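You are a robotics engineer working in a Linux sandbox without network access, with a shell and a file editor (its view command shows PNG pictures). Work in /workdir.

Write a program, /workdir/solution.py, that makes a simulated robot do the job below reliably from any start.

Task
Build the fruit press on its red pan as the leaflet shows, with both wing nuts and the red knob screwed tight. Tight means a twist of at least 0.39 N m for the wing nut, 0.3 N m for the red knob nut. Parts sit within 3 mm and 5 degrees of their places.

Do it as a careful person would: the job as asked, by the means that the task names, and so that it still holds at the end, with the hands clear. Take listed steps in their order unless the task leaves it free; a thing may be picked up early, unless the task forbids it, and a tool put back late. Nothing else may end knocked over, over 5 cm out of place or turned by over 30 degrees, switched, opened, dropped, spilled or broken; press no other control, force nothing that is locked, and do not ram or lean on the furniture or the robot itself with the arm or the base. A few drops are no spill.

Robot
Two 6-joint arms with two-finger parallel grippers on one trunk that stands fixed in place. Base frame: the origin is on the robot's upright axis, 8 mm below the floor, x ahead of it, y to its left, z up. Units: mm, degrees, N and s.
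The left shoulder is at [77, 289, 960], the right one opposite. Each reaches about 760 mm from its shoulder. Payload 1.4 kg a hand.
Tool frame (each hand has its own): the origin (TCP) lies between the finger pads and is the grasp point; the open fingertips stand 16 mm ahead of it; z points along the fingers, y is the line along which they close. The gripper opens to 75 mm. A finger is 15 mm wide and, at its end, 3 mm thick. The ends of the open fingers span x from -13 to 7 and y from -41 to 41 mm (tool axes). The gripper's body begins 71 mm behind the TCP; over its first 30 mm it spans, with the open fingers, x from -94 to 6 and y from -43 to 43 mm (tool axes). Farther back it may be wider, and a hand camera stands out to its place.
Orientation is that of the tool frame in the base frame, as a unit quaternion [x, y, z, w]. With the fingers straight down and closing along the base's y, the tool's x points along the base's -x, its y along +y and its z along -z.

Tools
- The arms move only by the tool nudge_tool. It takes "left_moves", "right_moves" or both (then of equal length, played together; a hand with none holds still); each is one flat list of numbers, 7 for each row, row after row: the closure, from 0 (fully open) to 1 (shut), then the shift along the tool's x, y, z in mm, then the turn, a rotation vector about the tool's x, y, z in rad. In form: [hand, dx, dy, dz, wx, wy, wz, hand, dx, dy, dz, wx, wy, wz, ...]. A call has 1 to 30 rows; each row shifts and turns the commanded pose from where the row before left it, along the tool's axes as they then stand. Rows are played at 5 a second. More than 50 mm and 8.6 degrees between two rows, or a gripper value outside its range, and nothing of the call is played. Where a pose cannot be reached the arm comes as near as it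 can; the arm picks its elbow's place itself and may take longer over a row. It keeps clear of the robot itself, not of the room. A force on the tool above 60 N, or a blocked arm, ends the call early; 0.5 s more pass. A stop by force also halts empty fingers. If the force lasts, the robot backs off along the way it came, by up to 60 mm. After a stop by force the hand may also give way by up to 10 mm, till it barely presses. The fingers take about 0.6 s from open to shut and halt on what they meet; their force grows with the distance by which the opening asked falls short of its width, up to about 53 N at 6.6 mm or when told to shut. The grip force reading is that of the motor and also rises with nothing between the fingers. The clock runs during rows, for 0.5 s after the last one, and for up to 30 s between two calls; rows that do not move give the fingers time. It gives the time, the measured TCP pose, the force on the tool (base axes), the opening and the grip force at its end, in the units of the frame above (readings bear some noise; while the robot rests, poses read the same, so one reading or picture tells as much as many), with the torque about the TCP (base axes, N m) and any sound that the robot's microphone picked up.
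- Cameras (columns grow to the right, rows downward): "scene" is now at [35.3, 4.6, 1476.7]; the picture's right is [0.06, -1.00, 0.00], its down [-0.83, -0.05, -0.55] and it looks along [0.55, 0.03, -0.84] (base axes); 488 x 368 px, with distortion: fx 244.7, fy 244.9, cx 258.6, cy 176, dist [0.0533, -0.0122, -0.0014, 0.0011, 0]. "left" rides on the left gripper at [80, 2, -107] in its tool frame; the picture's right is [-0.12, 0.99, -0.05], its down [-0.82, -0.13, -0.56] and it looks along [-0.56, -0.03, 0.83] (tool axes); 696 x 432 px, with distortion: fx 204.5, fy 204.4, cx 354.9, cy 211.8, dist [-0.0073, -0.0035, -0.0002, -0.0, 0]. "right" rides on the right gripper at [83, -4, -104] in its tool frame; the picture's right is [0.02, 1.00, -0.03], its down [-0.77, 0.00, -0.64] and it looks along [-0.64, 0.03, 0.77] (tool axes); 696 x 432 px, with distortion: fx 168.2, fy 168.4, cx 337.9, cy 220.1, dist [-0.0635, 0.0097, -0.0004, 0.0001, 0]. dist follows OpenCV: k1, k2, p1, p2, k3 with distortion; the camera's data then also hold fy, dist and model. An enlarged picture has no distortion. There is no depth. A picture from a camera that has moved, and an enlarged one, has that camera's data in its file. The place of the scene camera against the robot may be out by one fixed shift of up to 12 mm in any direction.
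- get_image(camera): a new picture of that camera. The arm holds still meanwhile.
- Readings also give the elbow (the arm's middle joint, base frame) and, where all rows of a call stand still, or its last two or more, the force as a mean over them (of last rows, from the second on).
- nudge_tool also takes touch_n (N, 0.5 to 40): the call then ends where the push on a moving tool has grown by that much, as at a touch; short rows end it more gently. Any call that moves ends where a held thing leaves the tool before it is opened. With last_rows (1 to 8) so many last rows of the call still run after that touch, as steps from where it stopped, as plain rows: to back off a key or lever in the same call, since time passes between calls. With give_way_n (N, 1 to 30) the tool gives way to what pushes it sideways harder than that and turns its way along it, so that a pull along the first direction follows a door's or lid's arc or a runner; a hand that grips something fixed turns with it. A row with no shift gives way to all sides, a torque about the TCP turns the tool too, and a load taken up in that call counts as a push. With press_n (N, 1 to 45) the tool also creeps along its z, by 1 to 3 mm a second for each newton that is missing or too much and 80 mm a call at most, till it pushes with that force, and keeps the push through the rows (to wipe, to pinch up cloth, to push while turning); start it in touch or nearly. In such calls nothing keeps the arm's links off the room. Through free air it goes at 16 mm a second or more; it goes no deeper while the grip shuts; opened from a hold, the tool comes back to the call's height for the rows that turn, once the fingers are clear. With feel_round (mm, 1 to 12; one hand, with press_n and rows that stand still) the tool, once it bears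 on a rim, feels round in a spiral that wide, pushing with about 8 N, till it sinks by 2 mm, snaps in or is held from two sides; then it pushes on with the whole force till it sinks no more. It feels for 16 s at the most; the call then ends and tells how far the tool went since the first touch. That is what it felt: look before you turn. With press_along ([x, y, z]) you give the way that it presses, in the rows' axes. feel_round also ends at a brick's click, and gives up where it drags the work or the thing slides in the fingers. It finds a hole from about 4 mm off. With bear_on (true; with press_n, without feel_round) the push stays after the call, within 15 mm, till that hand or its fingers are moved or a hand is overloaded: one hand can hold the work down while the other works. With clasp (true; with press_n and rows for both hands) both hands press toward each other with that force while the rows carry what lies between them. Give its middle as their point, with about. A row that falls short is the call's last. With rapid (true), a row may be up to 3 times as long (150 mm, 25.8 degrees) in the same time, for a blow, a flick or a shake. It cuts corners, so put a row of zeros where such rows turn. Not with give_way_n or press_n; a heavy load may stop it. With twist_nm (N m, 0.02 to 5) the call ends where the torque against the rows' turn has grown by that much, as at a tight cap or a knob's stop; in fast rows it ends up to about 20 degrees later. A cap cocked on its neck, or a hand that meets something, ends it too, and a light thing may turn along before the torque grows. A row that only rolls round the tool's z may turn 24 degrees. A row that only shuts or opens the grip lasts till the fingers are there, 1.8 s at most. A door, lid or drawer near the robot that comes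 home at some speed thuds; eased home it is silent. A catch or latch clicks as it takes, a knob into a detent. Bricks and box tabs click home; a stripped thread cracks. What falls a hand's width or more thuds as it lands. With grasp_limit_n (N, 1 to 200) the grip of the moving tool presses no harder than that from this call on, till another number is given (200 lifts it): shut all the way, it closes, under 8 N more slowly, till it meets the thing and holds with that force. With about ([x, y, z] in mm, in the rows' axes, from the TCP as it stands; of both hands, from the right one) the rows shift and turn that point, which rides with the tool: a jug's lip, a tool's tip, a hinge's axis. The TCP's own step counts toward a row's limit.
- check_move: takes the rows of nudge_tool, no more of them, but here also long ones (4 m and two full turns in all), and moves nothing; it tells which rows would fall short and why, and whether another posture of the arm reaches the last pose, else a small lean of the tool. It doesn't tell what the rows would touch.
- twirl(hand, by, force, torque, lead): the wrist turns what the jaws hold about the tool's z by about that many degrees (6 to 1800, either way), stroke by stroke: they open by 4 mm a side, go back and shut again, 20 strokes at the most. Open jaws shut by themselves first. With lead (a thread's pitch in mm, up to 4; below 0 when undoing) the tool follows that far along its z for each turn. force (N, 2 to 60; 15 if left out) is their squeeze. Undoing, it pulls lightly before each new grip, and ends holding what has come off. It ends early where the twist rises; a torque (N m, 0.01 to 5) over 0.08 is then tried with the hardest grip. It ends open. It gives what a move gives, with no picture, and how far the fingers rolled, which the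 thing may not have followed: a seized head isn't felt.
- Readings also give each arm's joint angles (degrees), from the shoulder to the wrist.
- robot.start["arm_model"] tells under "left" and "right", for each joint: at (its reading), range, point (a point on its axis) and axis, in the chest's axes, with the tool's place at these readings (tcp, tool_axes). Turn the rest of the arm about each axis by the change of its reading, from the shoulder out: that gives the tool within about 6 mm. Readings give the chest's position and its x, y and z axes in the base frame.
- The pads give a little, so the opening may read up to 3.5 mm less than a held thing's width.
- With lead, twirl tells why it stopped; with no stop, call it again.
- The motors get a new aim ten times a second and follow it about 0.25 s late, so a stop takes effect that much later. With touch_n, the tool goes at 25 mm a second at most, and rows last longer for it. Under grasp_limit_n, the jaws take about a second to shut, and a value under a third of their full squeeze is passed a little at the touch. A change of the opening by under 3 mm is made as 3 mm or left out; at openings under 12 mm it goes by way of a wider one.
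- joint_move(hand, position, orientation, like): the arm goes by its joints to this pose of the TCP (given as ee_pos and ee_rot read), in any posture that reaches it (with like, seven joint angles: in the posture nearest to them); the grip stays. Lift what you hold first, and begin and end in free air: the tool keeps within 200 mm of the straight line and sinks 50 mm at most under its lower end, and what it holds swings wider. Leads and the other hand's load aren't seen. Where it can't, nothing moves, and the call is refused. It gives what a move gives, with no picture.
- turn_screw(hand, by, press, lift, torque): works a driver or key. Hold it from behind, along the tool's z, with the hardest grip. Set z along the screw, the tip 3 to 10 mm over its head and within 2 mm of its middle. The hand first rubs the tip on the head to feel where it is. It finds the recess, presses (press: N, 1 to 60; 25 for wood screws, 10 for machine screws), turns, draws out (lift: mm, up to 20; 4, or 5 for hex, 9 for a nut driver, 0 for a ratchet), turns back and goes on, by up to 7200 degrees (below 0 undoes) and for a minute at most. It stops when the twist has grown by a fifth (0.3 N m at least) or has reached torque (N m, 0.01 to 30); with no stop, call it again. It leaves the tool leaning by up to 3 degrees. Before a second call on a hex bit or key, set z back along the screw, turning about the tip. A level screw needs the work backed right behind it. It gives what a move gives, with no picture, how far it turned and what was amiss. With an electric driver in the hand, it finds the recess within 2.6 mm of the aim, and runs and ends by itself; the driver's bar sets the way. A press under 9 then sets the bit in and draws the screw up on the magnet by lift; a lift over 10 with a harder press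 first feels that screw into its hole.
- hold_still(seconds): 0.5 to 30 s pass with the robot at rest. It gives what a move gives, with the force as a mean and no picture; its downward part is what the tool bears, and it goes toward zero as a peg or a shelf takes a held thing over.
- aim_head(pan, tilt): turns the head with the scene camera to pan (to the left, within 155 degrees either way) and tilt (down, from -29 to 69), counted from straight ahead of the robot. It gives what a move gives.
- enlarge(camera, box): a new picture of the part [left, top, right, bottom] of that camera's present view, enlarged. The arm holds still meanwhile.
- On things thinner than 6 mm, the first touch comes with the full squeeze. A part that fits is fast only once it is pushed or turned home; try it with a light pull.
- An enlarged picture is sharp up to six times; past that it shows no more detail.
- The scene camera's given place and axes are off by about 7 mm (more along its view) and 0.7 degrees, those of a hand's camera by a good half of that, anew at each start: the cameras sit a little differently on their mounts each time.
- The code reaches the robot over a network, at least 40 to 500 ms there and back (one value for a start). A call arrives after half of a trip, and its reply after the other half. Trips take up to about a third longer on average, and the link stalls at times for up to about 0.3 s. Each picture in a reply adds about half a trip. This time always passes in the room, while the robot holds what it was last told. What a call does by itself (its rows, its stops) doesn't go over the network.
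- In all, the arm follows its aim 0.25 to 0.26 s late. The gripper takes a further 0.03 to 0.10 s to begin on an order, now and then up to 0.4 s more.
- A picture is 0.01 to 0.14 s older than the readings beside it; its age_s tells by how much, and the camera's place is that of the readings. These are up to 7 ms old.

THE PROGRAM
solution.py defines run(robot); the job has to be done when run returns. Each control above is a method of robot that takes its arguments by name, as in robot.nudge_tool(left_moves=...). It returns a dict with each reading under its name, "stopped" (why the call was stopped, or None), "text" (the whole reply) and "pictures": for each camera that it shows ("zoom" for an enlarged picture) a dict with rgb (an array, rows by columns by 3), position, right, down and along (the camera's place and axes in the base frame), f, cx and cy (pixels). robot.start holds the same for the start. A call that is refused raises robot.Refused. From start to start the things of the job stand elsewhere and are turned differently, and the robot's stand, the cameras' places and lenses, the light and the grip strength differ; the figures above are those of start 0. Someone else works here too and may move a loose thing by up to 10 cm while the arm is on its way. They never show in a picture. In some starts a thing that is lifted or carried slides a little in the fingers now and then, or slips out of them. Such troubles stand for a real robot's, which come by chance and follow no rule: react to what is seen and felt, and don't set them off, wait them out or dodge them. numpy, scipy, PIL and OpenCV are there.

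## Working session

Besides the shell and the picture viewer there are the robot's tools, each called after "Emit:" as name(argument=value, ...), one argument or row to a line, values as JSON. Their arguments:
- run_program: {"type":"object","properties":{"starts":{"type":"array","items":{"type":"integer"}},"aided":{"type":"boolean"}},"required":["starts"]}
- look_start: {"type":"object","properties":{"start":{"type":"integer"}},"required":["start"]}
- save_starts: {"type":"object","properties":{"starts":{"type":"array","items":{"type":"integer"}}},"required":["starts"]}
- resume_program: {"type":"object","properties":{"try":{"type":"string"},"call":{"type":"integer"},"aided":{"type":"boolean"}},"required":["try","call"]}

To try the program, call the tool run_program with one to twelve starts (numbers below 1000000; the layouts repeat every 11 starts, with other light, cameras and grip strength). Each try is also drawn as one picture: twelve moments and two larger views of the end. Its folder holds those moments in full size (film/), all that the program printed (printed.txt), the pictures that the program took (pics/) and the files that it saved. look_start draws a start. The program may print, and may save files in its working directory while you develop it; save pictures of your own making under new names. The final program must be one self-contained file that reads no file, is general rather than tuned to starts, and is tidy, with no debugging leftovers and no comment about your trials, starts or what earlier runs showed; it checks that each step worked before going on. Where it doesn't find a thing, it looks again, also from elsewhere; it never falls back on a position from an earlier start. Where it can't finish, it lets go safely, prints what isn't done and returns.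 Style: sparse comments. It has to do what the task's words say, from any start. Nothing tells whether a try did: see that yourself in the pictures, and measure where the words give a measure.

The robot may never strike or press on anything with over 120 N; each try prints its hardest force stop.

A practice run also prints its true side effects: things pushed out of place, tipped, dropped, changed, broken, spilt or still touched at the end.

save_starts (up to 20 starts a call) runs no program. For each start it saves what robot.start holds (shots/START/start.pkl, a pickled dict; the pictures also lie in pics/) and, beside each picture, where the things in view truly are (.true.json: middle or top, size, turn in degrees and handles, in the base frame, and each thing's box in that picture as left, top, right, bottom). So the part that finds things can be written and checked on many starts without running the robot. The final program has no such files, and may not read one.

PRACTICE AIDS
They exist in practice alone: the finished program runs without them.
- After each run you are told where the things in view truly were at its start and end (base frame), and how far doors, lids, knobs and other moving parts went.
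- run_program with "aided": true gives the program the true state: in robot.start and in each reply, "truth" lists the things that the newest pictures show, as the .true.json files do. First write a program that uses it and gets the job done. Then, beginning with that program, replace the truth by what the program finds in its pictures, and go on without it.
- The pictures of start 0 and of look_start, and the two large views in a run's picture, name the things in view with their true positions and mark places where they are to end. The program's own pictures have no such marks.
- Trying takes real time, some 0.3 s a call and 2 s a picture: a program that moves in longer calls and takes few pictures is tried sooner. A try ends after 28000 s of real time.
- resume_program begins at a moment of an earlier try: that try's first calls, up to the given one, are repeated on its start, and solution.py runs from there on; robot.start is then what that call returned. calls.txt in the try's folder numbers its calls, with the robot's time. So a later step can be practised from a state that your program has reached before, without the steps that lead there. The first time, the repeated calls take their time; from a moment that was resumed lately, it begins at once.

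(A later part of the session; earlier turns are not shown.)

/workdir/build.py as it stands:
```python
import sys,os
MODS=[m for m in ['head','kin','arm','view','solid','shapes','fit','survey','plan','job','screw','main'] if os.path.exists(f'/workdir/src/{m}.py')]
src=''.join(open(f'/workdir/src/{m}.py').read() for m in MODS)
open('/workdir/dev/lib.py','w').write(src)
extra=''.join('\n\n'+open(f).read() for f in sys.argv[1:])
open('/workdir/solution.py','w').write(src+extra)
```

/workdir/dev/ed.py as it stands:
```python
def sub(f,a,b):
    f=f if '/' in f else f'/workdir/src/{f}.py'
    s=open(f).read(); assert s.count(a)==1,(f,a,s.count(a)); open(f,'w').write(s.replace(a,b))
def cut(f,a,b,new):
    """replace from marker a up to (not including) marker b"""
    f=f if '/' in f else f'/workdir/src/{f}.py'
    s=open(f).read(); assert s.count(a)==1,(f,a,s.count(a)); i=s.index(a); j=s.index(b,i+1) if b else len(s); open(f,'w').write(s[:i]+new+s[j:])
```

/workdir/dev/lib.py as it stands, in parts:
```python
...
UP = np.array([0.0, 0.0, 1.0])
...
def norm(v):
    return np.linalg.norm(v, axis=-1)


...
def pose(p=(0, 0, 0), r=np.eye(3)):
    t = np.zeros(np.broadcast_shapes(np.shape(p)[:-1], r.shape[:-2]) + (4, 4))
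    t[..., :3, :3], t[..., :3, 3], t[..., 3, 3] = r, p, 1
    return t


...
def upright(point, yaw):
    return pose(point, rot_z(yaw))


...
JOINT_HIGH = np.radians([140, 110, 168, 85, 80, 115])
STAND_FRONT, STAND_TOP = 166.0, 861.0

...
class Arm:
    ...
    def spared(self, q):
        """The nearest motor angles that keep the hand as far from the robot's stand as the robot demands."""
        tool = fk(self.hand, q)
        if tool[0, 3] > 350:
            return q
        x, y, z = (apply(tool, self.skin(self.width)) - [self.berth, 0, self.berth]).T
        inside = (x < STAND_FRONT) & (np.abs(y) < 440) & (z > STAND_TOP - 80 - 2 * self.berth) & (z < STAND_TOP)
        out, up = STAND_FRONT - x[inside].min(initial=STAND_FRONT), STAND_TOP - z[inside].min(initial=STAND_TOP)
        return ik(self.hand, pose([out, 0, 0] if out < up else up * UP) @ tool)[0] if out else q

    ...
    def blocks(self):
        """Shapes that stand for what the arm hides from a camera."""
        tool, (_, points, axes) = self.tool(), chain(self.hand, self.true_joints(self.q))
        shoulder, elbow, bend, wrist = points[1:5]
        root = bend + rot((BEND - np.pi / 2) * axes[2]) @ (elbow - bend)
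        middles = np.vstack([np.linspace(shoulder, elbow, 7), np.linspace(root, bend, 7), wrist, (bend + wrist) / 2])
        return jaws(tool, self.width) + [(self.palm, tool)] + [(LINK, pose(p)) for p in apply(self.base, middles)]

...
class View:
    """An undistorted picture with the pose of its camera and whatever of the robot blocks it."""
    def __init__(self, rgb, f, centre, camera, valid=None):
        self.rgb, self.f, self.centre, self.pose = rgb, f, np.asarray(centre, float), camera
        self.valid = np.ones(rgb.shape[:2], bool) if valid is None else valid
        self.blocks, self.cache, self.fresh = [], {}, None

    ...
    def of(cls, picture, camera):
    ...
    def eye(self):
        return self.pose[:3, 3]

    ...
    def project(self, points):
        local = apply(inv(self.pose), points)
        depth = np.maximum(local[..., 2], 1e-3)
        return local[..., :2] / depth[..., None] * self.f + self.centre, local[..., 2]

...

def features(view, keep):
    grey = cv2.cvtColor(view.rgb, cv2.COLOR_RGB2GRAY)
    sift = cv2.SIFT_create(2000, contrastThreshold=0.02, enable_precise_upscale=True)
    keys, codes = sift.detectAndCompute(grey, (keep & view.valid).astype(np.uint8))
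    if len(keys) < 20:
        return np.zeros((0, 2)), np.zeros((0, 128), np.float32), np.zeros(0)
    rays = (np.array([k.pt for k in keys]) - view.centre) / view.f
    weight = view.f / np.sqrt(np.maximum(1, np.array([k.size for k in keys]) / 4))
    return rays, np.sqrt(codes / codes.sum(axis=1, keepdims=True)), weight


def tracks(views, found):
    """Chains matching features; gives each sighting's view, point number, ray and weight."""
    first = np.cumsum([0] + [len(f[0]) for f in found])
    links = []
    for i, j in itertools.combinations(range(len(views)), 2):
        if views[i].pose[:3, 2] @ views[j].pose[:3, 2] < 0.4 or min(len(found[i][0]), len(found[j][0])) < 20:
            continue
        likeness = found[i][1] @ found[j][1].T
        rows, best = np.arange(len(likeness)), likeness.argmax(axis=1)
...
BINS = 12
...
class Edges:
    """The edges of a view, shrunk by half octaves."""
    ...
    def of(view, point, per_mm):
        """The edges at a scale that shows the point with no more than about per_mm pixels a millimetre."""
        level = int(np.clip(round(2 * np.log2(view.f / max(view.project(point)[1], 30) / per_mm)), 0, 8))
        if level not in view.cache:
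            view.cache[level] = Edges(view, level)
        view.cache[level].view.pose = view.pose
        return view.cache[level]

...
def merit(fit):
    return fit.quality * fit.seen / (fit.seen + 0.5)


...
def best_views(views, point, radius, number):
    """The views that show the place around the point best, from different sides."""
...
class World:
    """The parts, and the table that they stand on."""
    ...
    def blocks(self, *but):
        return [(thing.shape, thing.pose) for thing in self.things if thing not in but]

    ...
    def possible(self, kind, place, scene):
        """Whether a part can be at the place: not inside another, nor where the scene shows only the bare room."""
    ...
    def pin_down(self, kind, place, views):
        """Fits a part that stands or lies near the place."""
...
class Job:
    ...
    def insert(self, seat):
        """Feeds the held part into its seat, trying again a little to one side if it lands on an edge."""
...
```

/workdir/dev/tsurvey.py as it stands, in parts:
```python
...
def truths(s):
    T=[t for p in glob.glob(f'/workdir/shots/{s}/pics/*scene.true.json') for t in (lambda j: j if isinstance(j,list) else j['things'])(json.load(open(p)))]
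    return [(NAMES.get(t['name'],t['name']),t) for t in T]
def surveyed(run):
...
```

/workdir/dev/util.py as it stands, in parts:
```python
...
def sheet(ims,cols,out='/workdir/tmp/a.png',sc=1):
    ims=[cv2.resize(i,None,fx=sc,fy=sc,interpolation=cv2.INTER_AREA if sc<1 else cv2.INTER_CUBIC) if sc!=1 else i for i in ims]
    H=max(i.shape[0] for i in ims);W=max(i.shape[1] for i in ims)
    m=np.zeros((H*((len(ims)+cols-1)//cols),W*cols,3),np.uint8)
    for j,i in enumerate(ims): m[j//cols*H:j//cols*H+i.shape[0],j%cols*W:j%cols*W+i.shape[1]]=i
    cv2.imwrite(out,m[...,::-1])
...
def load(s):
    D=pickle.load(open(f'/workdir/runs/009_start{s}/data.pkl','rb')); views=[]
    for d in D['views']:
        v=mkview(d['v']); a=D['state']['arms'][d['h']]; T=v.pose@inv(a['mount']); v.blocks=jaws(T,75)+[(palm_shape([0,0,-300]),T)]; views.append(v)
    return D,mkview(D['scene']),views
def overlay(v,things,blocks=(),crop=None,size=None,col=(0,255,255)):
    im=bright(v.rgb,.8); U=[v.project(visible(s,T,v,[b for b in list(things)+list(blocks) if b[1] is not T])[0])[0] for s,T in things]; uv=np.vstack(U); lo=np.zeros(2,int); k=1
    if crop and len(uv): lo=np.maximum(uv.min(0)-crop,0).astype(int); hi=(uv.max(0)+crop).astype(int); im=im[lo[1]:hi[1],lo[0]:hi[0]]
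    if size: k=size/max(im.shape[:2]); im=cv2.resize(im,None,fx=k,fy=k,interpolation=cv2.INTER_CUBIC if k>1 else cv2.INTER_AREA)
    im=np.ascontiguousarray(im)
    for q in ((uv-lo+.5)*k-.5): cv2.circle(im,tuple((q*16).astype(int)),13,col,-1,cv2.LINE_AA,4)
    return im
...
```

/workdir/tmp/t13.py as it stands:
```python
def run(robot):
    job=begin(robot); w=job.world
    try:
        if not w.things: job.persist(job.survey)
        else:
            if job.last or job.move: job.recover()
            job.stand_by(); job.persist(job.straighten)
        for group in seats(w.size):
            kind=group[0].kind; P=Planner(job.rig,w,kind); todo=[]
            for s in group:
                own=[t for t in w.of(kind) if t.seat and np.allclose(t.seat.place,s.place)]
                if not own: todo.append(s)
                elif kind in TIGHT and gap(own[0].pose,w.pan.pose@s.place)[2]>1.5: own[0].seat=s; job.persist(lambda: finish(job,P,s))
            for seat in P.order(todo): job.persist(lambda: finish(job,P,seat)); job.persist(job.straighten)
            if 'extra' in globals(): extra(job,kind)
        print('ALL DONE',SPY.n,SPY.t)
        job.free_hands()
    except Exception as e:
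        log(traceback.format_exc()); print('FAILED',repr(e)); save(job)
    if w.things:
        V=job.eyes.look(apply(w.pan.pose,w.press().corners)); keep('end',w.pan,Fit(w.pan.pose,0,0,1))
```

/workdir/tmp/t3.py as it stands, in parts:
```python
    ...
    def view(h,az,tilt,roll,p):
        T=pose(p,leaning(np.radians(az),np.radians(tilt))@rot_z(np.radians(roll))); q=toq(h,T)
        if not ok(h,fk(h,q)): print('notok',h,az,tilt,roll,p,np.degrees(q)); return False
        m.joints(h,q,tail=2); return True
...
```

```bash
cd /workdir && cat src/head.py src/fit.py src/survey.py
```

```text
"""Builds the fruit press shown on the leaflet."""
import contextlib
import functools
import itertools
from typing import NamedTuple

import cv2
import numpy as np
from scipy import ndimage, sparse
from scipy.spatial import ConvexHull
from scipy.spatial.distance import cdist
from scipy.spatial.transform import Rotation



EDGE = 7.0
BINS = 12


def contrast(gx, gy, nx, ny):
    across, along = gx * nx + gy * ny, gy * nx - gx * ny
    return np.maximum(np.sqrt((across ** 2).sum(axis=-1)) - np.sqrt((along ** 2).sum(axis=-1)), 0)


class Edges:
    """The edges of a view, shrunk by half octaves."""

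    def __init__(self, view, level):
        shrink = 2 ** (-level / 2)
        rgb = cv2.GaussianBlur(view.rgb, (0, 0), 0.4 / shrink) if level else view.rgb
        size = tuple(int(n * shrink) for n in rgb.shape[1::-1])
        rgb = cv2.warpAffine(rgb, np.eye(2, 3) * shrink, size)
        valid = cv2.warpAffine(view.valid.astype(np.uint8), np.eye(2, 3) * shrink, size, flags=cv2.INTER_NEAREST)
        self.view = View(rgb, view.f * shrink, view.centre * shrink, view.pose, valid > 0)
        tone = cv2.GaussianBlur(np.sqrt(rgb.astype(np.float32) + 6) * 22, (0, 0), 0.8)
        self.slopes = [cv2.Scharr(tone, -1, dx, 1 - dx, scale=0.06) for dx in (1, 0)]
        if view.fresh is not None:
            self.slopes *= cv2.warpAffine(np.float32(view.fresh), np.eye(2, 3) * shrink, size)[..., None]

    @staticmethod
    def of(view, point, per_mm):
        """The edges at a scale that shows the point with no more than about per_mm pixels a millimetre."""
        level = int(np.clip(round(2 * np.log2(view.f / max(view.project(point)[1], 30) / per_mm)), 0, 8))
        if level not in view.cache:
            view.cache[level] = Edges(view, level)
        view.cache[level].view.pose = view.pose
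        return view.cache[level]

    def normals(self, points, tangents):
        uv = self.view.project(points)[0]
        way = self.view.project(points + 0.1 * tangents)[0] - uv
        return uv, unit(way[:, ::-1] * [1, -1] + 1e-9)

    def nearest(self, uv, normal, width):
        """Offset along each normal to the likeliest edge within about width pixels, and how clear that edge is."""
        offsets = np.arange(-int(4.4 * width) - 2, int(4.4 * width) + 3) / 2
        spots = uv[:, None] + offsets[:, None] * normal[:, None]
        side = (normal[:, ::-1] * [1.2, -1.2])[:, None]
        gx, gy = [sum(cv2.remap(g, (spots + k * side).astype(np.float32), None, cv2.INTER_LINEAR) for k in (-1, 0, 1)) / 3
                  for g in self.slopes]
        size = contrast(gx, gy, normal[:, 0, None, None], normal[:, 1, None, None])
        size = ndimage.convolve1d(size, [0.25, 0.5, 0.25], axis=1)
        before, here, after = size[:, :-2], size[:, 1:-1], size[:, 2:]
        peak = (here > before) & (here >= after)
        places = offsets[1:-1] + peak * (before - after) / np.minimum(before + after - 2 * here, -1e-6) / 4
        clear = peak * here ** 2 / (here ** 2 + EDGE ** 2)
        best = np.arange(len(uv)), (clear * here ** 0.3 * np.exp(-0.5 * (places / width) ** 2)).argmax(axis=1)
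        return places[best], clear[best]

    def evidence(self):
        """For each direction, how much more of an edge lies at each pixel than around it."""
        gx, gy = self.slopes
        xx, xy, yy = [cv2.GaussianBlur((a * b).sum(axis=2), (0, 0), 0.7) for a, b in ((gx, gx), (gx, gy), (gy, gy))]
        angle, size = np.arctan2(2 * xy, xx - yy) / 2, np.hypot(2 * xy, xx - yy)
        v, u = np.indices(size.shape, np.float32)
        clear = size / (size + EDGE ** 2) * ndimage.binary_erosion(self.view.valid, iterations=3)
        for k in (-1, 1):
            clear *= size >= cv2.remap(size, u + k * np.cos(angle), v + k * np.sin(angle), cv2.INTER_LINEAR)
        maps = []
        for k in range(BINS):
            own = (clear * np.clip(1.7 - np.abs(wrap(angle - k * np.pi / BINS, np.pi)) * BINS / np.pi, 0, 1)).astype(np.float32)
            near = np.minimum(3 * cv2.GaussianBlur(own, (0, 0), 1.2), 1)
            maps.append(np.uint8(120 * (near - cv2.blur(near, (17, 17)) + 1) + 0.5))
        return maps


def visible(shape, place, view, blocks=()):
    """The points and directions of the shape's lines that the view shows, and their share of those facing it."""
    eye = apply(inv(place), view.eye)
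    points, tangents = shape.outline(eye)
    facing = ~shape.hides(points, eye, -0.35)
    points, tangents = apply(place, points[facing]), tangents[facing] @ place[:3, :3].T
    uv, depth = view.project(points)
    seen = view.inside(uv, 4) & (depth > 25)
    for other, at in [*view.blocks, *blocks]:
        if seen.any():
            back = inv(at)
            seen[seen] = ~other.hides(apply(back, points[seen]), apply(back, view.eye), -0.2)
    return points[seen], tangents[seen], seen.mean() if len(seen) else 0.0


def scan(shape, places, views, cell, count=0, axes=np.eye(3)[:2], blocks=(), most=80):
    """How well the shape's lines meet edges, for each place shifted by up to count cells along both axes."""
    size = 2 * count + 1
    total = np.zeros((len(places), size, size), np.float32)
    for view in views:
        edges = Edges.of(view, places[0][:3, 3], 1.7 / cell)
        small = edges.view
        lens = np.array([[small.f, 0, small.centre[0]], [0, small.f, small.centre[1]], [0, 0, 1]]) @ view.pose[:3, :3].T
        warp = np.c_[lens @ axes.T * cell, np.zeros(3)]
        for sheet, place in zip(total, places):
            points, tangents, share = visible(shape, place, view, blocks)
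            pick = np.unique(np.linspace(0, len(points) - 1, min(len(points), most)).astype(int))
            normal = edges.normals(points[pick], tangents[pick])[1]
            bins = np.round(np.arctan2(normal[:, 1], normal[:, 0]) * BINS / np.pi).astype(int) % BINS
            votes = np.zeros((size, size), np.float32)
            for corner, k in zip((points[pick] - view.eye - count * cell * axes.sum(axis=0)) @ lens.T, bins):
                warp[:, 2] = corner
                votes += cv2.warpPerspective(edges.evidence[k], warp, (size, size), borderValue=120,
                                             flags=cv2.INTER_LINEAR | cv2.WARP_INVERSE_MAP)
            if len(pick):
                sheet += (votes / len(pick) / 120 - 1) * share
    return total / len(views)


def peaks(scores, places, cell, number, axes=np.eye(3)[:2]):
    """The best separate maxima of a scan, as scores and places."""
    best, count = scores.max(axis=0), scores.shape[1] // 2
    rows, columns = np.nonzero(best == ndimage.maximum_filter(best, 5))
    order = np.argsort(-best[rows, columns])[:number]
    return [(best[j, i], nudged(places[scores[:, j, i].argmax()], np.r_[(np.array([i, j]) - count) * cell @ axes, 0, 0, 0]))
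            for j, i in zip(rows[order], columns[order])]


def hunches(shape, places, views, cell, count, number, blocks, axes=np.eye(3)[:2]):
    """Starting places for fits, from a scan around the given ones."""
    scores = scan(shape, places, views, cell, count, axes, blocks, 110)
    scores -= 0.003 * np.hypot(*np.mgrid[-count:count + 1, -count:count + 1])
    return [place for _, place in peaks(scores, places, cell, number, axes)]


class Fit(NamedTuple):
    pose: np.ndarray
    quality: float
    seen: float
    size: float


def refine(shape, place, views, spread, blocks=(), widths=(2, 1.2, 0.7, 0.4), frame=None, prior=None):
    """Fits the shape's lines to the views' edges. Spread is how far the place may stray from the prior,
    as shifts and turns in the frame's axes; a seventh number lets the size change too."""
    prior = place if prior is None else prior
    frame = pose(place[:3, 3]) if frame is None else frame
    firm = np.r_[spread, 1e-6][:7] ** -2.0
    to_frame = np.kron(np.eye(2), frame[:3, :3].T)
    size, quality, seen = 1.0, 0.0, 0.0
    for width in widths:
        sights = []
        for view in views:
            points, tangents, share = visible(shape, place, view, blocks)
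            depth = view.project(points)[1]
            bands = np.log(depth.max(initial=1) / depth) // 0.5
            for band in np.unique(bands) if len(points) >= 8 else ():
                some = bands == band
                sights.append((Edges.of(view, points[some].mean(axis=0), 2.5 / width), apply(inv(place), points[some]),
                               tangents[some] @ place[:3, :3], share * some.mean(), min(1, 150 / len(points))))
        for _ in range(3):
            stray = np.r_[to_frame @ gap(place @ inv(prior) @ frame, frame), size - 1]
            lhs, rhs, marks = np.diag(firm), -firm * stray, []
            for edges, points, tangents, share, worth in sights:
                points, view = apply(place, points * size), edges.view
                uv, normal = edges.normals(points, tangents @ place[:3, :3].T)
                per_mm = view.f / view.project(points)[1]
                reach = max(1.2, width * np.median(per_mm))
                offset, clear = edges.nearest(uv, normal, reach)
                push = np.c_[normal, -((uv - view.centre) * normal).sum(axis=1) / view.f] @ view.pose[:3, :3].T * per_mm[:, None]
                slope = np.c_[np.c_[push, np.cross(points - frame[:3, 3], push)] @ to_frame.T,
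                              ((points - place[:3, 3]) * push).sum(axis=1)]
                weight = worth * clear / (offset ** 2 + (0.6 * reach) ** 2)
                lhs += slope.T @ (slope * weight[:, None])
                rhs += slope.T @ (weight * offset)
                marks.append([share * np.mean(clear * np.exp(-0.5 * (offset / max(0.8, 0.5 * reach)) ** 2)), share])
            step = np.linalg.solve(lhs, rhs)
            place = frame @ nudged(np.eye(4), step[:6]) @ inv(frame) @ place
            size += step[6]
            if marks:
                quality, seen = np.sum(marks, axis=0)
                quality /= seen
    return Fit(place, quality, seen, size)


def merit(fit):
    return fit.quality * fit.seen / (fit.seen + 0.5)


def likeliest(shape, starts, views, spread, blocks, **options):
    """The best of the fits from several places, with a little favour for the first."""
    fits = [refine(shape, start, views, spread, blocks, **options) for start in starts]
    return max(fits, key=lambda fit: merit(fit) + 0.015 * (fit is fits[0]))


COUNTS = {"ring": 1, "hoop": 1, "plate": 1, "beam": 1, "handle": 1, "knob": 1, "nut": 2, "stave": 8,
          "long sleeve": 2, "short sleeve": 2}
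ALIKE = [["ring", "hoop"], ["plate"], ["beam"], ["handle"], ["knob"], ["nut"], ["stave"], ["long sleeve", "short sleeve"]]
BENCH = np.array([[150, -640], [870, 620]])
LEVEL, ASKEW = [8, 8, 2, 0.004, 0.004, 0.3], [5, 5, 2, 0.05, 0.05, 0.2]
PLINTH = Shape(10)
PLINTH.solid(oblong(-300, 0, -425, 425, -60), oblong(-300, 0, -425, 425, 0))
PLINTH.solid(*[polygon(56, z, 12, (-100, -300)) for z in (0, 70)])
PLINTH.solid(*[polygon(56, z, 12, (-100, 300)) for z in (0, 70)])
PLINTH.lines(*[np.array([[0, y, 0], [0, y, -60]]) for y in (-400, 400)])


def turns(kind, step, lying=False):
    """Yaws that tell a part's attitudes apart."""
    count = 1 + (kind in REVERSIBLE) if lying else SYMMETRY.get(kind)
    return np.arange(0, 2 * np.pi / count - 1e-6, np.radians(step)) if count else [0.0]


def best_views(views, point, radius, number):
    """The views that show the place around the point best, from different sides."""
    probes = point + np.vstack([polygon(radius, 15, 8), polygon(radius / 2, 40, 4)])
    worth = []
    for view in views:
        uv, depth = view.project(probes)
        seen = view.inside(uv) & (depth > 30)
        for other, at in view.blocks:
            if seen.any():
                seen &= ~other.hides(apply(inv(at), probes), apply(inv(at), view.eye), 0)
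        worth.append(seen.mean() ** 2 * min(1.5, view.f / np.linalg.norm(view.eye - point)))
    worth, ways, chosen = np.array(worth), unit([view.eye - point for view in views]), []
    while len(chosen) < number and worth.max() > 0.06:
        k = worth.argmax()
        chosen.append(views[k])
        worth *= np.clip(np.linalg.norm(ways - ways[k], axis=1) / 0.5, 0, 1)
    return chosen


def tones(rgb):
    return cv2.GaussianBlur(np.log(rgb.astype(np.float32) + 20), (0, 0), 1.5)


def roughness(picture):
    return np.hypot(*[norm(slope) for slope in np.gradient(picture, axis=(0, 1))])


class Thing:
    def __init__(self, kind, shape, place):
        self.kind, self.shape, self.pose = kind, shape, place
        self.home, self.seat = place, None

    @property
    def at(self):
        return self.pose[:3, 3]

    def corners(self):
        return apply(self.pose, self.shape.corners)

    def around(self, margin):
        """Points that enclose the part with a margin."""
        return np.vstack([self.corners() + margin * way for way in [*np.eye(3), *-np.eye(3)]])

    def variants(self, count):
        """Its pose, and if that would show, the same turned by count small steps either way."""
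        if self.kind not in SYMMETRY and not tipped(self.pose):
            return self.pose[None]
        middle = self.corners().mean(axis=0)
        step = 2 / norm((self.corners() - middle)[:, :2]).max()
        return upright(middle, step * np.arange(-count, count + 1)) @ pose(-middle) @ self.pose


class World:
    """The parts, and the table that they stand on."""

    def __init__(self):
        self.things, self.shapes, self.size, self.table = [], dict(SHAPES), 1.0, 742.0
        self.clutter, self.flats, self.plinth = np.zeros((0, 3)), np.zeros((0, 3)), pose([154, 0, 857])
        self.clearings, self.letdowns, self.backdrop = np.zeros((0, 3)), [], None

    @property
    def pan(self):
        return self.things[0]

    def of(self, kind):
        return [thing for thing in self.things if thing.kind == kind]

    def missing(self, kind):
        return COUNTS[kind] - len(self.of(kind))

    def doubt(self, kind, place):
        """How often a part of this kind has given trouble at this place."""
        middle = self.shapes[kind].corners.mean(axis=0)
        return sum(kind == other and norm(apply(place, middle) - apply(at, middle)) < 8 for other, at in self.letdowns)

    def blocks(self, *but):
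        return [(thing.shape, thing.pose) for thing in self.things if thing not in but]

    def built(self):
        return [thing for thing in self.things if thing is self.pan or thing.seat]

    def loose(self):
        return [thing for thing in self.things[1:] if not thing.seat]

    def press(self):
        """The pan and what has been put on it, as one shape in the pan's frame."""
        shape = Shape()
        for thing in self.built():
            shape.add(thing.shape, inv(self.pan.pose) @ thing.pose)
        return shape

    def proud(self, thing, seat):
        """How much higher a part sits in its seat than those that are already on the press do in theirs."""
        def rise(part, place):
            return np.mean(part.corners()[:, 2] - apply(self.pan.pose @ place, part.shape.corners)[:, 2])

        return rise(thing, seat.place) - np.median([0.7] + [rise(other, other.seat.place) for other in self.built()[1:]])

    def move_press(self, place):
        change = place @ inv(self.pan.pose)
        for thing in self.built():
            thing.pose = change @ thing.pose

    def resize(self, size):
        self.size = size
        self.shapes = {kind: shape.scaled(size) for kind, shape in SHAPES.items()}
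        for thing in self.things:
            thing.shape = self.shapes[thing.kind]

    def rest(self, kind):
        """Heights above the table at which a part may stand."""
        return {"pan": [PAN_FLOOR * self.size], "beam": [12.2 * self.size]}.get(kind, [TRAY, 0.0])

    def possible(self, kind, place, scene):
        """Whether a part can be at the place: not inside another, nor where the scene shows only the bare room."""
        shape = self.shapes[kind]
        if any(np.mean(thing.shape.distance(apply(inv(thing.pose) @ place, shape.core)) < 1) > 0.05
               for thing in self.things if norm(thing.at - place[:3, 3]) < 250):
            return False
        if self.things and self.pan.shape.distance(apply(inv(self.pan.pose) @ place, shape.corners)).min() < -3:
            return False
        if scene.fresh is None:
            return True
        points, _, share = visible(shape, place, scene, self.blocks())
        u, v = scene.project(points)[0].astype(int).T
        return share < 0.25 or scene.fresh[v, u].mean() > 0.65

    def attitudes(self, kind):
        """The ways in which a part may stand or lie on a flat top."""
        corners, ways = self.shapes[kind].corners, [np.eye(4)]
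        for tip, spin in np.radians(TIPPED.get(kind, [])):
            turn = rot_x(tip) @ rot_z(spin)
            ways.append(pose(-np.r_[turn[:2] @ corners.mean(axis=0), (corners @ turn[2]).min()], turn))
        return ways

    def proposals(self, kind, views, area, heights, number, attitude=np.eye(4)):
        """Likely places of a part within the area, the best first."""
        shape, found = self.shapes[kind], []
        radius = norm(apply(attitude, shape.corners)[:, :2]).max()
        cell = 4.0 if kind == "pan" else 3.0 if radius > 80 else 2.0
        counts = np.ceil((area[1] - area[0]) / (90 * cell)).astype(int)
        tile = (area[1] - area[0]) / counts
        for index in np.ndindex(*counts):
            middle = np.r_[area[0] + tile * (np.array(index) + 0.5), self.table]
            own = best_views(views, middle, 0.4 * tile.max(), 2 if radius > 40 else 4)
            places = [upright(middle + UP * z, yaw) @ attitude for z in heights
                      for yaw in turns(kind, min(12, np.degrees(1.8 * cell / radius)), tipped(attitude))]
            if own:
                scores = scan(shape, places, own, cell, int(tile.max() / 2 / cell) + 2, most=60)
                found += peaks(scores, places, cell, number)
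        free = (place for _, place in sorted(found, key=lambda f: -f[0]) if self.possible(kind, place, views[0]))
        return list(itertools.islice(free, number))

    def pin_down(self, kind, place, views):
        """Fits a part that stands or lies near the place."""
        thing, lying = Thing(kind, self.shapes[kind], place), tipped(place)
        middle, low = thing.corners()[:, :2].mean(axis=0), thing.corners()[:, 2].min()
        blocks = [block for block in self.blocks() if norm(block[1][:3, 3] - thing.at) < 250]
        views = best_views(views, np.r_[middle, low], 0.6 * norm(thing.corners()[:, :2] - middle).max(), 6)
        if not views:
            return Fit(place, 0.0, 0.0, 1.0)
        heights = np.arange(0, 22, TRAY) if lying else self.rest(kind)
        places = np.vstack([raised(thing.variants(2), self.table + z - low) for z in heights])
        start = peaks(scan(thing.shape, places, views[:4], 1.3, 6, blocks=blocks), places, 1.3, 1)[0][1]
        fit = refine(thing.shape, start, views, ASKEW if lying else LEVEL, blocks, (3, 2, 1.2, 0.7)[not lying:])
        if not self.backdrop:
            return fit
        # A rail or a rim fits just as well a little farther along.
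        slid = [refine(thing.shape, fit.pose @ pose(UP * z), views, [1e-3] * 6, blocks, [0.7]).quality for z in (-7, 7)]
        return fit._replace(quality=fit.quality - 2 * np.clip(np.mean(slid) + 0.11 - fit.quality, 0, 0.11))

    def find(self, kinds, views, area, least, spare=5, lying=False):
        """Adds the missing parts of these kinds, as far as the views show them."""
        worth = lambda found: merit(found[1]) - 0.05 * self.doubt(found[0], found[1].pose)
        fits = [(kind, self.pin_down(kind, place, views)) for kind in kinds if self.missing(kind)
                for attitude in self.attitudes(kind)[:None if lying else 1]
                for place in self.proposals(kind, views, area, [np.mean(self.rest(kind))],
                                            2 * self.missing(kind) + spare, attitude)]
        still_open = lambda found: self.missing(found[0]) and self.possible(found[0], found[1].pose, views[0])
        while fits := list(filter(still_open, fits)):
            kind, best = max(fits, key=worth)
            if worth((kind, best)) < least:
                return
            thing = Thing(kind, self.shapes[kind], best.pose)
            self.things.append(thing)
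            fits = [(kind, self.pin_down(kind, fit.pose, views) if norm(fit.pose[:3, 3] - thing.at) < 70 else fit)
                    for kind, fit in filter(still_open, fits)]

    def find_plinth(self, views):
        """The front edge of the robot's own stand, which may overhang the table."""
        axes = np.eye(3)[::2]
        place = peaks(scan(PLINTH, [self.plinth], views, 3, 7, axes), [self.plinth], 3, 1, axes)[0][1]
        self.plinth = refine(PLINTH, place, views, [5, 0.01, 5, 0.01, 0.0001, 0.01], widths=(3, 2)).pose

    def find_pan(self, scene, views):
        """The pan gives the table's height and the size of all parts."""
        rough = likeliest(SHAPES["pan"], self.proposals("pan", [scene], BENCH, [5, 17, 35], 3), [scene],
                          [10, 10, 30, 0.01, 0.01, 0.2], (), widths=(6, 4, 2.5, 1.5)).pose
        own = best_views(views, rough[:3, 3], 70, 10)
        trials = [(size, pose(scene.eye + size * (rough[:3, 3] - scene.eye), rough[:3, :3])) for size in np.arange(0.89, 1.13, 0.005)]
        size, place = max(trials, key=lambda t: scan(SHAPES["pan"].scaled(t[0]), [t[1]], own, 3.0).item())
        for heights in range(-24, 25, 6), [0]:
            fit = likeliest(SHAPES["pan"].scaled(size), raised(place, heights), own, [5, 5, 5, 0.02, 0.02, 0.05, 0.02], (),
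                            widths=(3, 2, 1.2, 0.7))
            size, place = size * fit.size, fit.pose
        if fit.quality < 0.3:
            raise Trouble("the pan is not in sight")
        self.resize(size)
        self.things.append(Thing("pan", self.shapes["pan"], place))
        self.table = place[2, 3] - PAN_FLOOR * size

    def level(self, views):
        """Refits what has been found, and gives the change of frame that makes the table level."""
        rows, wanted, weights, sizes = [], [], [], []
        for thing in self.things:
            radius = np.abs(thing.shape.corners).max()
            own = best_views(views, thing.at, 0.6 * radius, 10)
            fit = refine(thing.shape, thing.pose, own, [3, 3, 5, 0.02, 0.02, 0.05, 0.01], self.blocks(thing), (2, 1.2, 0.7))
            thing.pose = fit.pose
            if radius > 90:
                sizes.append(fit.size)
            normal = fit.pose[:3, 2]
            rows += [[1, *(thing.at[:2] - [450, 0])], [0, 1, 0], [0, 0, 1]]
            wanted += [thing.at[2] - self.rest(thing.kind)[0], -normal[0], -normal[1]]
            weights += [1 / 0.6, radius / 0.6, radius / 0.6]
        rows, wanted, weights = np.array(rows), np.array(wanted), np.array(weights)
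        trust = weights
        for _ in range(8):
            plane = np.linalg.lstsq(rows * trust[:, None], wanted * trust, rcond=None)[0]
            trust = weights / np.hypot(1, weights * (rows @ plane - wanted))
        self.resize(self.size * np.median(sizes))
        self.table = plane[0]
        pivot = pose([450, 0, plane[0]])
        change = nudged(pivot, np.array([0, 0, 0, -plane[2], plane[1], 0])) @ inv(pivot)
        for thing in self.things:
            thing.pose = upright(apply(change, thing.at), yaw_of(change @ thing.pose))
        for view in views:
            view.rebase(change)
        self.clutter, self.plinth = apply(change, self.clutter), change @ self.plinth
        return change

    def remember(self, scene):
        """Keeps a picture of the room with the parts left out."""
        parts = np.zeros(scene.valid.shape, np.uint8)
        for thing in self.things:
            for solid in thing.shape.solids:
                cv2.fillConvexPoly(parts, cv2.convexHull(np.int32(scene.project(apply(thing.pose, solid.corners))[0])), 1)
        self.backdrop = tones(scene.rgb), parts > 0

    def changes(self, scene):
        """Where the scene shows anything but the bare room."""
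        room, unknown = self.backdrop
        change = roughness(tones(scene.rgb) - room)
        return ndimage.binary_dilation((change > max(0.012, 3.5 * np.median(change)) + 0.15 * roughness(room)) | unknown,
                                       iterations=4)

    def tidy(self):
        """Keeps those points of the clutter that belong to something else that stands on the table."""
        points = self.clutter[(self.clutter[:, 2] > self.table + 16) & (self.clutter[:, 0] > 250)]
        for thing in self.things:
            points = points[thing.shape.distance(apply(inv(thing.pose), points)) > 20]
        self.clutter = points[(norm(points[:, None] - points) < 45).sum(axis=1) >= 4]

    def find_flats(self, scene):
        """Bare patches of table or tray among the parts, and the wider ones that the large parts will leave."""
        grid = np.moveaxis(np.mgrid[BENCH[0, 0]:BENCH[1, 0], BENCH[0, 1]:BENCH[1, 1]], 0, -1)
        uv = scene.project(np.dstack([grid, np.full(grid.shape[:2], self.table + 2)]))[0]
        plan = cv2.remap(scene.rgb, uv.astype(np.float32), None, cv2.INTER_LINEAR)
        rough = roughness(plan := tones(plan)) > 0.045
        among = np.zeros(rough.shape, np.uint8)
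        outline = cv2.convexHull(np.int32([thing.at[1::-1] - BENCH[0, ::-1] for thing in self.things]))
        cv2.fillConvexPoly(among, outline, 1)
        cv2.fillConvexPoly(among, cv2.convexHull(np.int32(self.pan.corners()[:, 1::-1] - BENCH[0, ::-1])), 0)
        flat = (ndimage.distance_transform_edt(scene.inside(uv) & ~rough) > 21) & (among > 0) & (grid % 6 == 0).all(axis=2)
        green = plan[..., 1] - plan[..., 0]
        tray = green[tuple(np.int32(self.of("hoop")[0].at[:2] - BENCH[0]))]
        on_tray = green[flat] > (tray + np.percentile(green[flat], 20)) / 2
        self.flats = np.c_[grid[flat], self.table + TRAY * on_tray]
        self.clearings = np.array([self.of(kind)[0].at for kind in ("ring", "hoop", "plate")])
```

```bash
cd /workdir && ls runs | grep -E "start(14|16|17|19)$"; for r in $(ls runs | grep -E "start(14|16|17|19)$"); do echo $r $(ls runs/$r/pics | wc -l); done; python3 tmp/mem.py $(ls runs | grep -E "start(19)$" | head -1)
```

```text
029_start14
029_start16
029_start17
029_start19
029_start14 474
029_start16 534
029_start17 576
029_start19 638
import peak 80 now 80 0s
data peak 201 now 139 2s
calibrated peak 509 now 221 17s
survey peak 686 now 686 90s
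cache MB 433.060896
tidy peak 686 now 686 90s
flats peak 747 now 685 91s
order peak 747 now 702 93s
plan peak 747 now 702 94s
```

```bash
cd /workdir; grep -n "\.cache\|\.slopes" src/*.py dev/*.py | grep -v "^dev/lib"; cp -r src src_bak2; cat > tmp/e46.py <<'E'
import sys; sys.path.insert(0,'dev')
from ed import *
sub('arm','STAND_FRONT, STAND_TOP = 166.0, 861.0','STAND_FRONT, STAND_TOP = 167.0, 862.0')
sub('arm','(z > STAND_TOP - 80 - 2 * self.berth)','(z > STAND_TOP - 81 - 2 * self.berth)')
sub('fit','''        self.slopes = [cv2.Scharr(tone, -1, dx, 1 - dx, scale=0.06) for dx in (1, 0)]
        if view.fresh is not None:
            self.slopes *= cv2.warpAffine(np.float32(view.fresh), np.eye(2, 3) * shrink, size)[..., None]
''','''        fresh = 1 if view.fresh is None else cv2.warpAffine(np.float32(view.fresh), np.eye(2, 3) * shrink, size)[..., None]
        self.slopes = [np.int16(cv2.Scharr(tone, -1, dx, 1 - dx, scale=0.06 / GRAIN) * fresh) for dx in (1, 0)]

    @staticmethod
    @functools.lru_cache(30)
    def at(view, level):
        return Edges(view, level)
''')
sub('fit','''        if level not in view.cache:
            view.cache[level] = Edges(view, level)
        view.cache[level].view.pose = view.pose
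        return view.cache[level]
''','''        edges = Edges.at(view, level)
        edges.view.pose = view.pose
        return edges
''')
sub('fit','EDGE = 7.0\n','EDGE, GRAIN = 7.0, 1 / 64\n')
sub('fit','''        gx, gy = [sum(cv2.remap(g, (spots + k * side).astype(np.float32), None, cv2.INTER_LINEAR) for k in (-1, 0, 1)) / 3
                  for g in self.slopes]''','''        gx, gy = [sum(np.float32(cv2.remap(g, np.float32(spots + k * side), None, cv2.INTER_LINEAR)) for k in (-1, 0, 1)) * GRAIN / 3
                  for g in self.slopes]''')
sub('fit','        gx, gy = self.slopes\n','        gx, gy = np.float32(self.slopes) * GRAIN\n')
sub('view','self.blocks, self.cache, self.fresh = [], {}, None','self.blocks, self.fresh = [], None')
cut('view','def features(view, keep):','def tracks','''def features(view, keep):
    """The rays, codes and weights of a view's 2000 best features; a wide picture is taken strip by strip to save memory."""
    grey, mask = cv2.cvtColor(view.rgb, cv2.COLOR_RGB2GRAY), np.uint8(keep & view.valid)
    sift, found = cv2.SIFT_create(2000, contrastThreshold=0.02, enable_precise_upscale=True), [np.zeros((0, 132))]
    cuts = np.linspace(0, grey.shape[1], grey.size // 330000 + 2).astype(int)
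    for left, right in zip(cuts, cuts[1:]):
        strip = slice(max(left - 100, 0), right + 100)
        keys, codes = sift.detectAndCompute(grey[:, strip], mask[:, strip])
        found += [[key.pt[0] + strip.start, key.pt[1], key.size, key.response, *codes[k]] for k, key in enumerate(keys)
                  if left <= key.pt[0] + strip.start < right]
    found = np.vstack(found)
    uv, size, _, codes = np.hsplit(found[np.argsort(-found[:, 3])[:2000]], [2, 3, 4])
    weight = view.f / np.sqrt(np.maximum(1, size[:, 0] / 4))
    return (uv - view.centre) / view.f, np.sqrt(codes / codes.sum(axis=1, keepdims=True), dtype=np.float32), weight


''')
E
python3 tmp/e46.py && python3 build.py dev/hook.py tmp/t13.py && sed -i '/cache MB/d' tmp/mem.py && echo "print(Edges.at.cache_info(), len(w.things), w.size)" >> tmp/mem.py && python3 tmp/mem.py 029_start19
```

```text
src/fit.py:23:        self.slopes = [cv2.Scharr(tone, -1, dx, 1 - dx, scale=0.06) for dx in (1, 0)]
src/fit.py:25:            self.slopes *= cv2.warpAffine(np.float32(view.fresh), np.eye(2, 3) * shrink, size)[..., None]
src/fit.py:31:        if level not in view.cache:
src/fit.py:32:            view.cache[level] = Edges(view, level)
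src/fit.py:33:        view.cache[level].view.pose = view.pose
src/fit.py:34:        return view.cache[level]
src/fit.py:47:                  for g in self.slopes]
src/fit.py:57:    @functools.cached_property
src/fit.py:60:        gx, gy = self.slopes
src/solid.py:116:    @functools.cached_property
src/solid.py:120:    @functools.cached_property
src/solid.py:124:    @functools.cached_property
src/solid.py:131:    @functools.cached_property
src/view.py:19:        self.blocks, self.cache, self.fresh = [], {}, None
import peak 81 now 81 0s
data peak 201 now 139 2s
calibrated peak 286 now 227 17s
survey peak 548 now 511 91s
tidy peak 548 now 511 91s
flats peak 566 now 511 91s
order peak 566 now 534 93s
plan peak 566 now 534 94s
CacheInfo(hits=4340, misses=63, maxsize=30, currsize=30) 21 1.0463820716633858
```

Emit:
save_starts(
  starts=[22,23,25,26,27,28,29,30,31,32,33,34,35,36,37,38,39,40,43],
)

```text
shots/22: start.pkl, pics/000_scene.true.json, pics/000_right.true.json, pics/000_left.true.json
shots/23: start.pkl, pics/000_scene.true.json, pics/000_right.true.json, pics/000_left.true.json
shots/25: start.pkl, pics/000_scene.true.json, pics/000_right.true.json, pics/000_left.true.json
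shots/26: start.pkl, pics/000_scene.true.json, pics/000_right.true.json, pics/000_left.true.json
shots/27: start.pkl, pics/000_scene.true.json, pics/000_right.true.json, pics/000_left.true.json
shots/28: start.pkl, pics/000_scene.true.json, pics/000_right.true.json, pics/000_left.true.json
shots/29: start.pkl, pics/000_scene.true.json, pics/000_right.true.json, pics/000_left.true.json
shots/30: start.pkl, pics/000_scene.true.json, pics/000_right.true.json, pics/000_left.true.json
shots/31: start.pkl, pics/000_scene.true.json, pics/000_right.true.json, pics/000_left.true.json
shots/32: start.pkl, pics/000_scene.true.json, pics/000_right.true.json, pics/000_left.true.json
shots/33: start.pkl, pics/000_scene.true.json, pics/000_right.true.json, pics/000_left.true.json
shots/34: start.pkl, pics/000_scene.true.json, pics/000_right.true.json, pics/000_left.true.json
shots/35: start.pkl, pics/000_scene.true.json, pics/000_right.true.json, pics/000_left.true.json
shots/36: start.pkl, pics/000_scene.true.json, pics/000_right.true.json, pics/000_left.true.json
shots/37: start.pkl, pics/000_scene.true.json, pics/000_right.true.json, pics/000_left.true.json
shots/38: start.pkl, pics/000_scene.true.json, pics/000_right.true.json, pics/000_left.true.json
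shots/39: start.pkl, pics/000_scene.true.json, pics/000_right.true.json, pics/000_left.true.json
shots/40: start.pkl, pics/000_scene.true.json, pics/000_right.true.json, pics/000_left.true.json
shots/43: start.pkl, pics/000_scene.true.json, pics/000_right.true.json, pics/000_left.true.json
```

```bash
cd /workdir && cat > tmp/e47.py <<'E'
import sys; sys.path.insert(0,'dev')
from ed import *
sub('fit','lru_cache(30)','lru_cache(12)')
sub('fit','''        gx, gy = np.float32(self.slopes) * GRAIN
        xx, xy, yy = [cv2.GaussianBlur((a * b).sum(axis=2), (0, 0), 0.7) for a, b in ((gx, gx), (gx, gy), (gy, gy))]
        angle, size = np.arctan2(2 * xy, xx - yy) / 2, np.hypot(2 * xy, xx - yy)
''','''        angle, size = self.grain()
''')
sub('fit','''    @functools.cached_property
    def evidence''','''    def grain(self):
        """The direction and the squared size of the slope over all colours."""
        xx, xy, yy = [cv2.GaussianBlur(np.einsum("vuc,vuc->vu", a, b, dtype=np.float32), (0, 0), 0.7)
                      for a, b in itertools.combinations_with_replacement(self.slopes, 2)]
        return np.arctan2(2 * xy, xx - yy) / 2, np.hypot(2 * xy, xx - yy)

    @functools.cached_property
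    def evidence''')
sub('fit','EDGE, GRAIN = 7.0, 1 / 64\nBINS = 12','EDGE, BINS = 448.0, 12')
sub('fit','scale=0.06 / GRAIN','scale=3.84')
sub('fit',' * GRAIN / 3',' / 3')
E
python3 tmp/e47.py && python3 build.py dev/hook.py tmp/t13.py && python3 tmp/mem.py 029_start19 | grep -v "^find\[" 
```

```text
import peak 80 now 81 0s
data peak 201 now 139 2s
(895, 1811, 3) (432, 696, 3)
calibrated peak 272 now 206 17s
find_pan peak 320 now 308 30s
level peak 320 now 308 30s
level peak 392 now 374 67s
survey peak 392 now 388 118s
[5, 8, 8, 8, 8, 8, 8, 8, 8, 8, 8, 45]
tidy peak 392 now 388 118s
flats peak 450 now 377 119s
rem peak 450 now 396 119s
chg peak 470 now 396 119s
order peak 470 now 396 121s
plan peak 470 now 396 122s
CacheInfo(hits=3857, misses=546, maxsize=12, currsize=12) 21 1.0463820716633858
```

```bash
cd /workdir && python3 - <<'E'
import sys; sys.path.insert(0,'dev')
from ed import *
sub('survey','np.hypot(*[norm(slope) for slope in np.gradient(picture, axis=(0, 1))])','np.hypot(*[norm(np.gradient(picture, axis=axis)) for axis in (0, 1)])')
E
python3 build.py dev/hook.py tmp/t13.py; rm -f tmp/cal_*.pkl
cat > tmp/reg.py <<'E'
import sys; sys.path.insert(0,'/workdir/dev')
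from tsurvey import *
import re
np.set_printoptions(precision=1,suppress=True,linewidth=200)
def errs(things,T):
    A=np.array([min([p[:2,3] for kk,p in things if kk==k],key=lambda p:norm(p-t['centre'][:2]),default=[0,0]) for k,t in T])@[1,1j]; B=np.array([t['centre'][:2] for k,t in T])@[1,1j]; W=np.ones(len(A))
    for _ in range(9): c=np.linalg.lstsq(np.c_[A*W,W],B*W,rcond=None)[0]; E=abs(A*c[0]+c[1]-B); W=1/np.hypot(1,E)
    return '%.2f %.1f sc %.4f'%(E.mean(),E.max(),abs(c[0]))
for run in sys.argv[1:]:
    s,rig,w,views=surveyed(run); T=[x for x in truths(s) if x[0]!='pan']
    S=pickle.load(open(min(glob.glob(f'/workdir/runs/{run}/state*.pkl'),key=lambda p:int(re.findall(r'\d+',p)[-1])),'rb'))
    print(run,len(w.things),'size %.3f/%.3f'%(w.size,S['world']['size']),'new',errs([(t.kind,t.pose) for t in w.things],T),'old',errs([t[:2] for t in S['things']],T),'doff',np.abs([np.degrees(a.offset-S['arms'][h]['offset']) for h,a in rig.arms.items()]).max(axis=0),flush=True)
E
(python3 tmp/reg.py 036_start22 036_start23 036_start25 036_start26 038_start27 038_start28 > tmp/r1.txt 2>&1 &  python3 tmp/reg.py 037_start29 037_start30 038_start31 038_start32 042_start35 043_start34 > tmp/r2.txt 2>&1; wait); cat tmp/r1.txt tmp/r2.txt
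```

```text
Still running in the background as job /tmp/bash_jobs.1000/0348cfccf396 (pid 18239).
```

```bash
cd /workdir && cat tmp/r1.txt tmp/r2.txt
```

```text
036_start22 21 size 1.000/1.000 new 0.41 1.0 sc 0.9990 old 0.38 0.9 sc 0.9993 doff [0.  0.2 0.2 0.1 0.  0.1]
036_start23 21 size 1.036/1.037 new 0.57 1.1 sc 0.9993 old 0.56 1.2 sc 0.9988 doff [0.  0.  0.1 0.1 0.  0.1]
036_start25 21 size 1.072/1.071 new 0.39 1.0 sc 0.9983 old 0.37 1.0 sc 0.9980 doff [0.  0.1 0.1 0.1 0.  0. ]
036_start26 21 size 1.014/1.014 new 2.58 34.0 sc 1.0004 old 0.31 0.7 sc 1.0006 doff [0.  0.  0.1 0.1 0.  0.1]
038_start27 21 size 1.050/1.049 new 0.45 1.0 sc 0.9993 old 0.48 1.1 sc 0.9994 doff [0.  0.  0.1 0.1 0.  0. ]
038_start28 21 size 1.060/1.059 new 0.55 1.1 sc 0.9995 old 0.51 1.0 sc 0.9997 doff [0.  0.1 0.1 0.1 0.  0. ]
037_start29 21 size 1.012/1.012 new 0.45 1.3 sc 1.0004 old 0.45 1.2 sc 1.0003 doff [0.  0.1 0.  0.  0.  0.1]
037_start30 21 size 1.046/1.046 new 0.49 1.1 sc 1.0002 old 0.46 1.1 sc 0.9999 doff [0.  0.  0.2 0.1 0.1 0.1]
038_start31 21 size 0.993/0.994 new 21.60 317.5 sc 1.0001 old 21.61 317.4 sc 0.9994 doff [0.  0.1 0.1 0.1 0.  0. ]
038_start32 21 size 1.004/1.005 new 0.41 0.9 sc 0.9982 old 0.46 0.9 sc 0.9980 doff [0.  0.1 0.2 0.2 0.  0.1]
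042_start35 21 size 1.011/1.012 new 0.54 2.0 sc 1.0004 old 0.52 1.9 sc 0.9995 doff [0.  0.  0.1 0.1 0.  0.1]
043_start34 21 size 1.034/1.035 new 0.43 1.0 sc 1.0017 old 0.43 0.9 sc 1.0005 doff [0.  0.  0.1 0.1 0.1 0.1]
```

```bash
cd /workdir && cat > tmp/reg2.py <<'E'
import sys; sys.path.insert(0,'/workdir/dev')
from tsurvey import *
np.set_printoptions(precision=1,suppress=True,linewidth=200)
run=sys.argv[1]
_pd=World.pin_down; LOGS=[]
def pd(s,k,p,v):
    r=_pd(s,k,p,v); LOGS.append((k,p[:3,3],r,len(s.things))); return r
World.pin_down=pd
s,rig,w,views=surveyed(run); T=[x for x in truths(s) if x[0]!='pan']
World.pin_down=_pd
d=np.median([min([x.at[:2] for x in w.of(k)],key=lambda p:norm(p-t['centre'][:2]))-t['centre'][:2] for k,t in T],axis=0)
ims=[]
def show(p):
    for v in best_views(views,p,15,4):
        uv,z=v.project(p+25*UP); r=v.f/z*70; M=np.c_[np.eye(2)*200/r,200-uv*200/r]
        V=View(cv2.warpAffine(v.rgb,M,(400,400),flags=cv2.INTER_CUBIC),v.f*200/r,(v.centre-uv)*200/r+200,v.pose)
        ims.append(overlay(V,w.blocks(),v.blocks,size=400))
for k,t in T:
    p=np.r_[t['centre'][:2]+d,w.table+5]
    if min(norm((x.at-p)[:2]) for x in w.of(k))>8:
        print('missed',k,p,t['centre'],t.get('yaw'))
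        f=w.pin_down(k,upright(p,np.radians(t.get('yaw',0))),views); print('  fit there',f.pose[:3,3],f.quality,f.seen,merit(f),w.possible(k,f.pose,views[0]))
        for kk,q,r,n in LOGS:
            if norm((q-p)[:2])<14: print('   tried',kk,n,q,r.pose[:3,3],'%.2f %.1f %.2f'%(r.quality,r.seen,merit(r)))
        show(p)
for x in list(w.things[1:]):
    c=[np.array(t['centre'][:2])+d for k,t in T if k==x.kind]
    if c and min(norm(x.at[:2]-np.array(c)))>8:
        print('false',x.kind,x.at,w.things.index(x))
        for kk,q,r,n in LOGS:
            if norm((r.pose[:3,3]-x.at)[:2])<5: print('   tried',kk,n,q,r.pose[:3,3],'%.2f %.1f %.2f'%(r.quality,r.seen,merit(r)))
        show(x.at)
pickle.dump(ims,open(f'tmp/ims_{run}.pkl','wb'))
E
(python3 tmp/reg2.py 036_start26 > tmp/r1.txt 2>&1 &  python3 tmp/reg2.py 038_start31 > tmp/r2.txt 2>&1; wait); cat tmp/r1.txt tmp/r2.txt; python3 - <<'E'
import sys; sys.path.insert(0,'/workdir/dev')
from util import *
sheet([i for r in ('036_start26','038_start31') for i in pickle.load(open(f'/workdir/tmp/ims_{r}.pkl','rb'))],4)
E
grep -E "TROUBLE|FOUND|SEEK" runs/038_start31/log.txt | cut -c1-200
```

```text
missed stave [ 486.7 -401.5  750.1] [487.0, -403.0, 802.0] 117.0
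  fit there [ 485.9 -401.2  749.8] 0.6218006378971862 4.221491917945851 0.5559527397430252 True
false stave [ 603.8 -386.6  739.8] 20
   tried stave 9 [ 600.  -382.   747.7] [ 603.1 -386.1  739.9] 0.43 6.0 0.40
   tried stave 10 [ 603.1 -386.1  739.9] [ 603.4 -386.2  739.9] 0.43 5.7 0.40
   tried stave 11 [ 603.4 -386.2  739.9] [ 603.7 -386.2  740.1] 0.43 4.9 0.39
   tried stave 12 [ 603.7 -386.2  740.1] [ 604.6 -387.   741.1] 0.43 4.3 0.39
   tried stave 20 [ 600.  -382.   747.7] [ 603.8 -386.6  739.8] 0.43 4.3 0.38
Traceback (most recent call last):
  File "/workdir/tmp/reg2.py", line 11, in <module>
    d=np.median([min([x.at[:2] for x in w.of(k)],key=lambda p:norm(p-t['centre'][:2]))-t['centre'][:2] for k,t in T],axis=0)
                 ~~~^^^^^^^^^^^^^^^^^^^^^^^^^^^^^^^^^^^^^^^^^^^^^^^^^^^^^^^^^^^^^^^^^^
ValueError: min() iterable argument is emptyTraceback (most recent call last):
  File "<stdin>", line 3, in <module>
FileNotFoundError: [Errno 2] No such file or directory: '/workdir/tmp/ims_038_start31.pkl'
```

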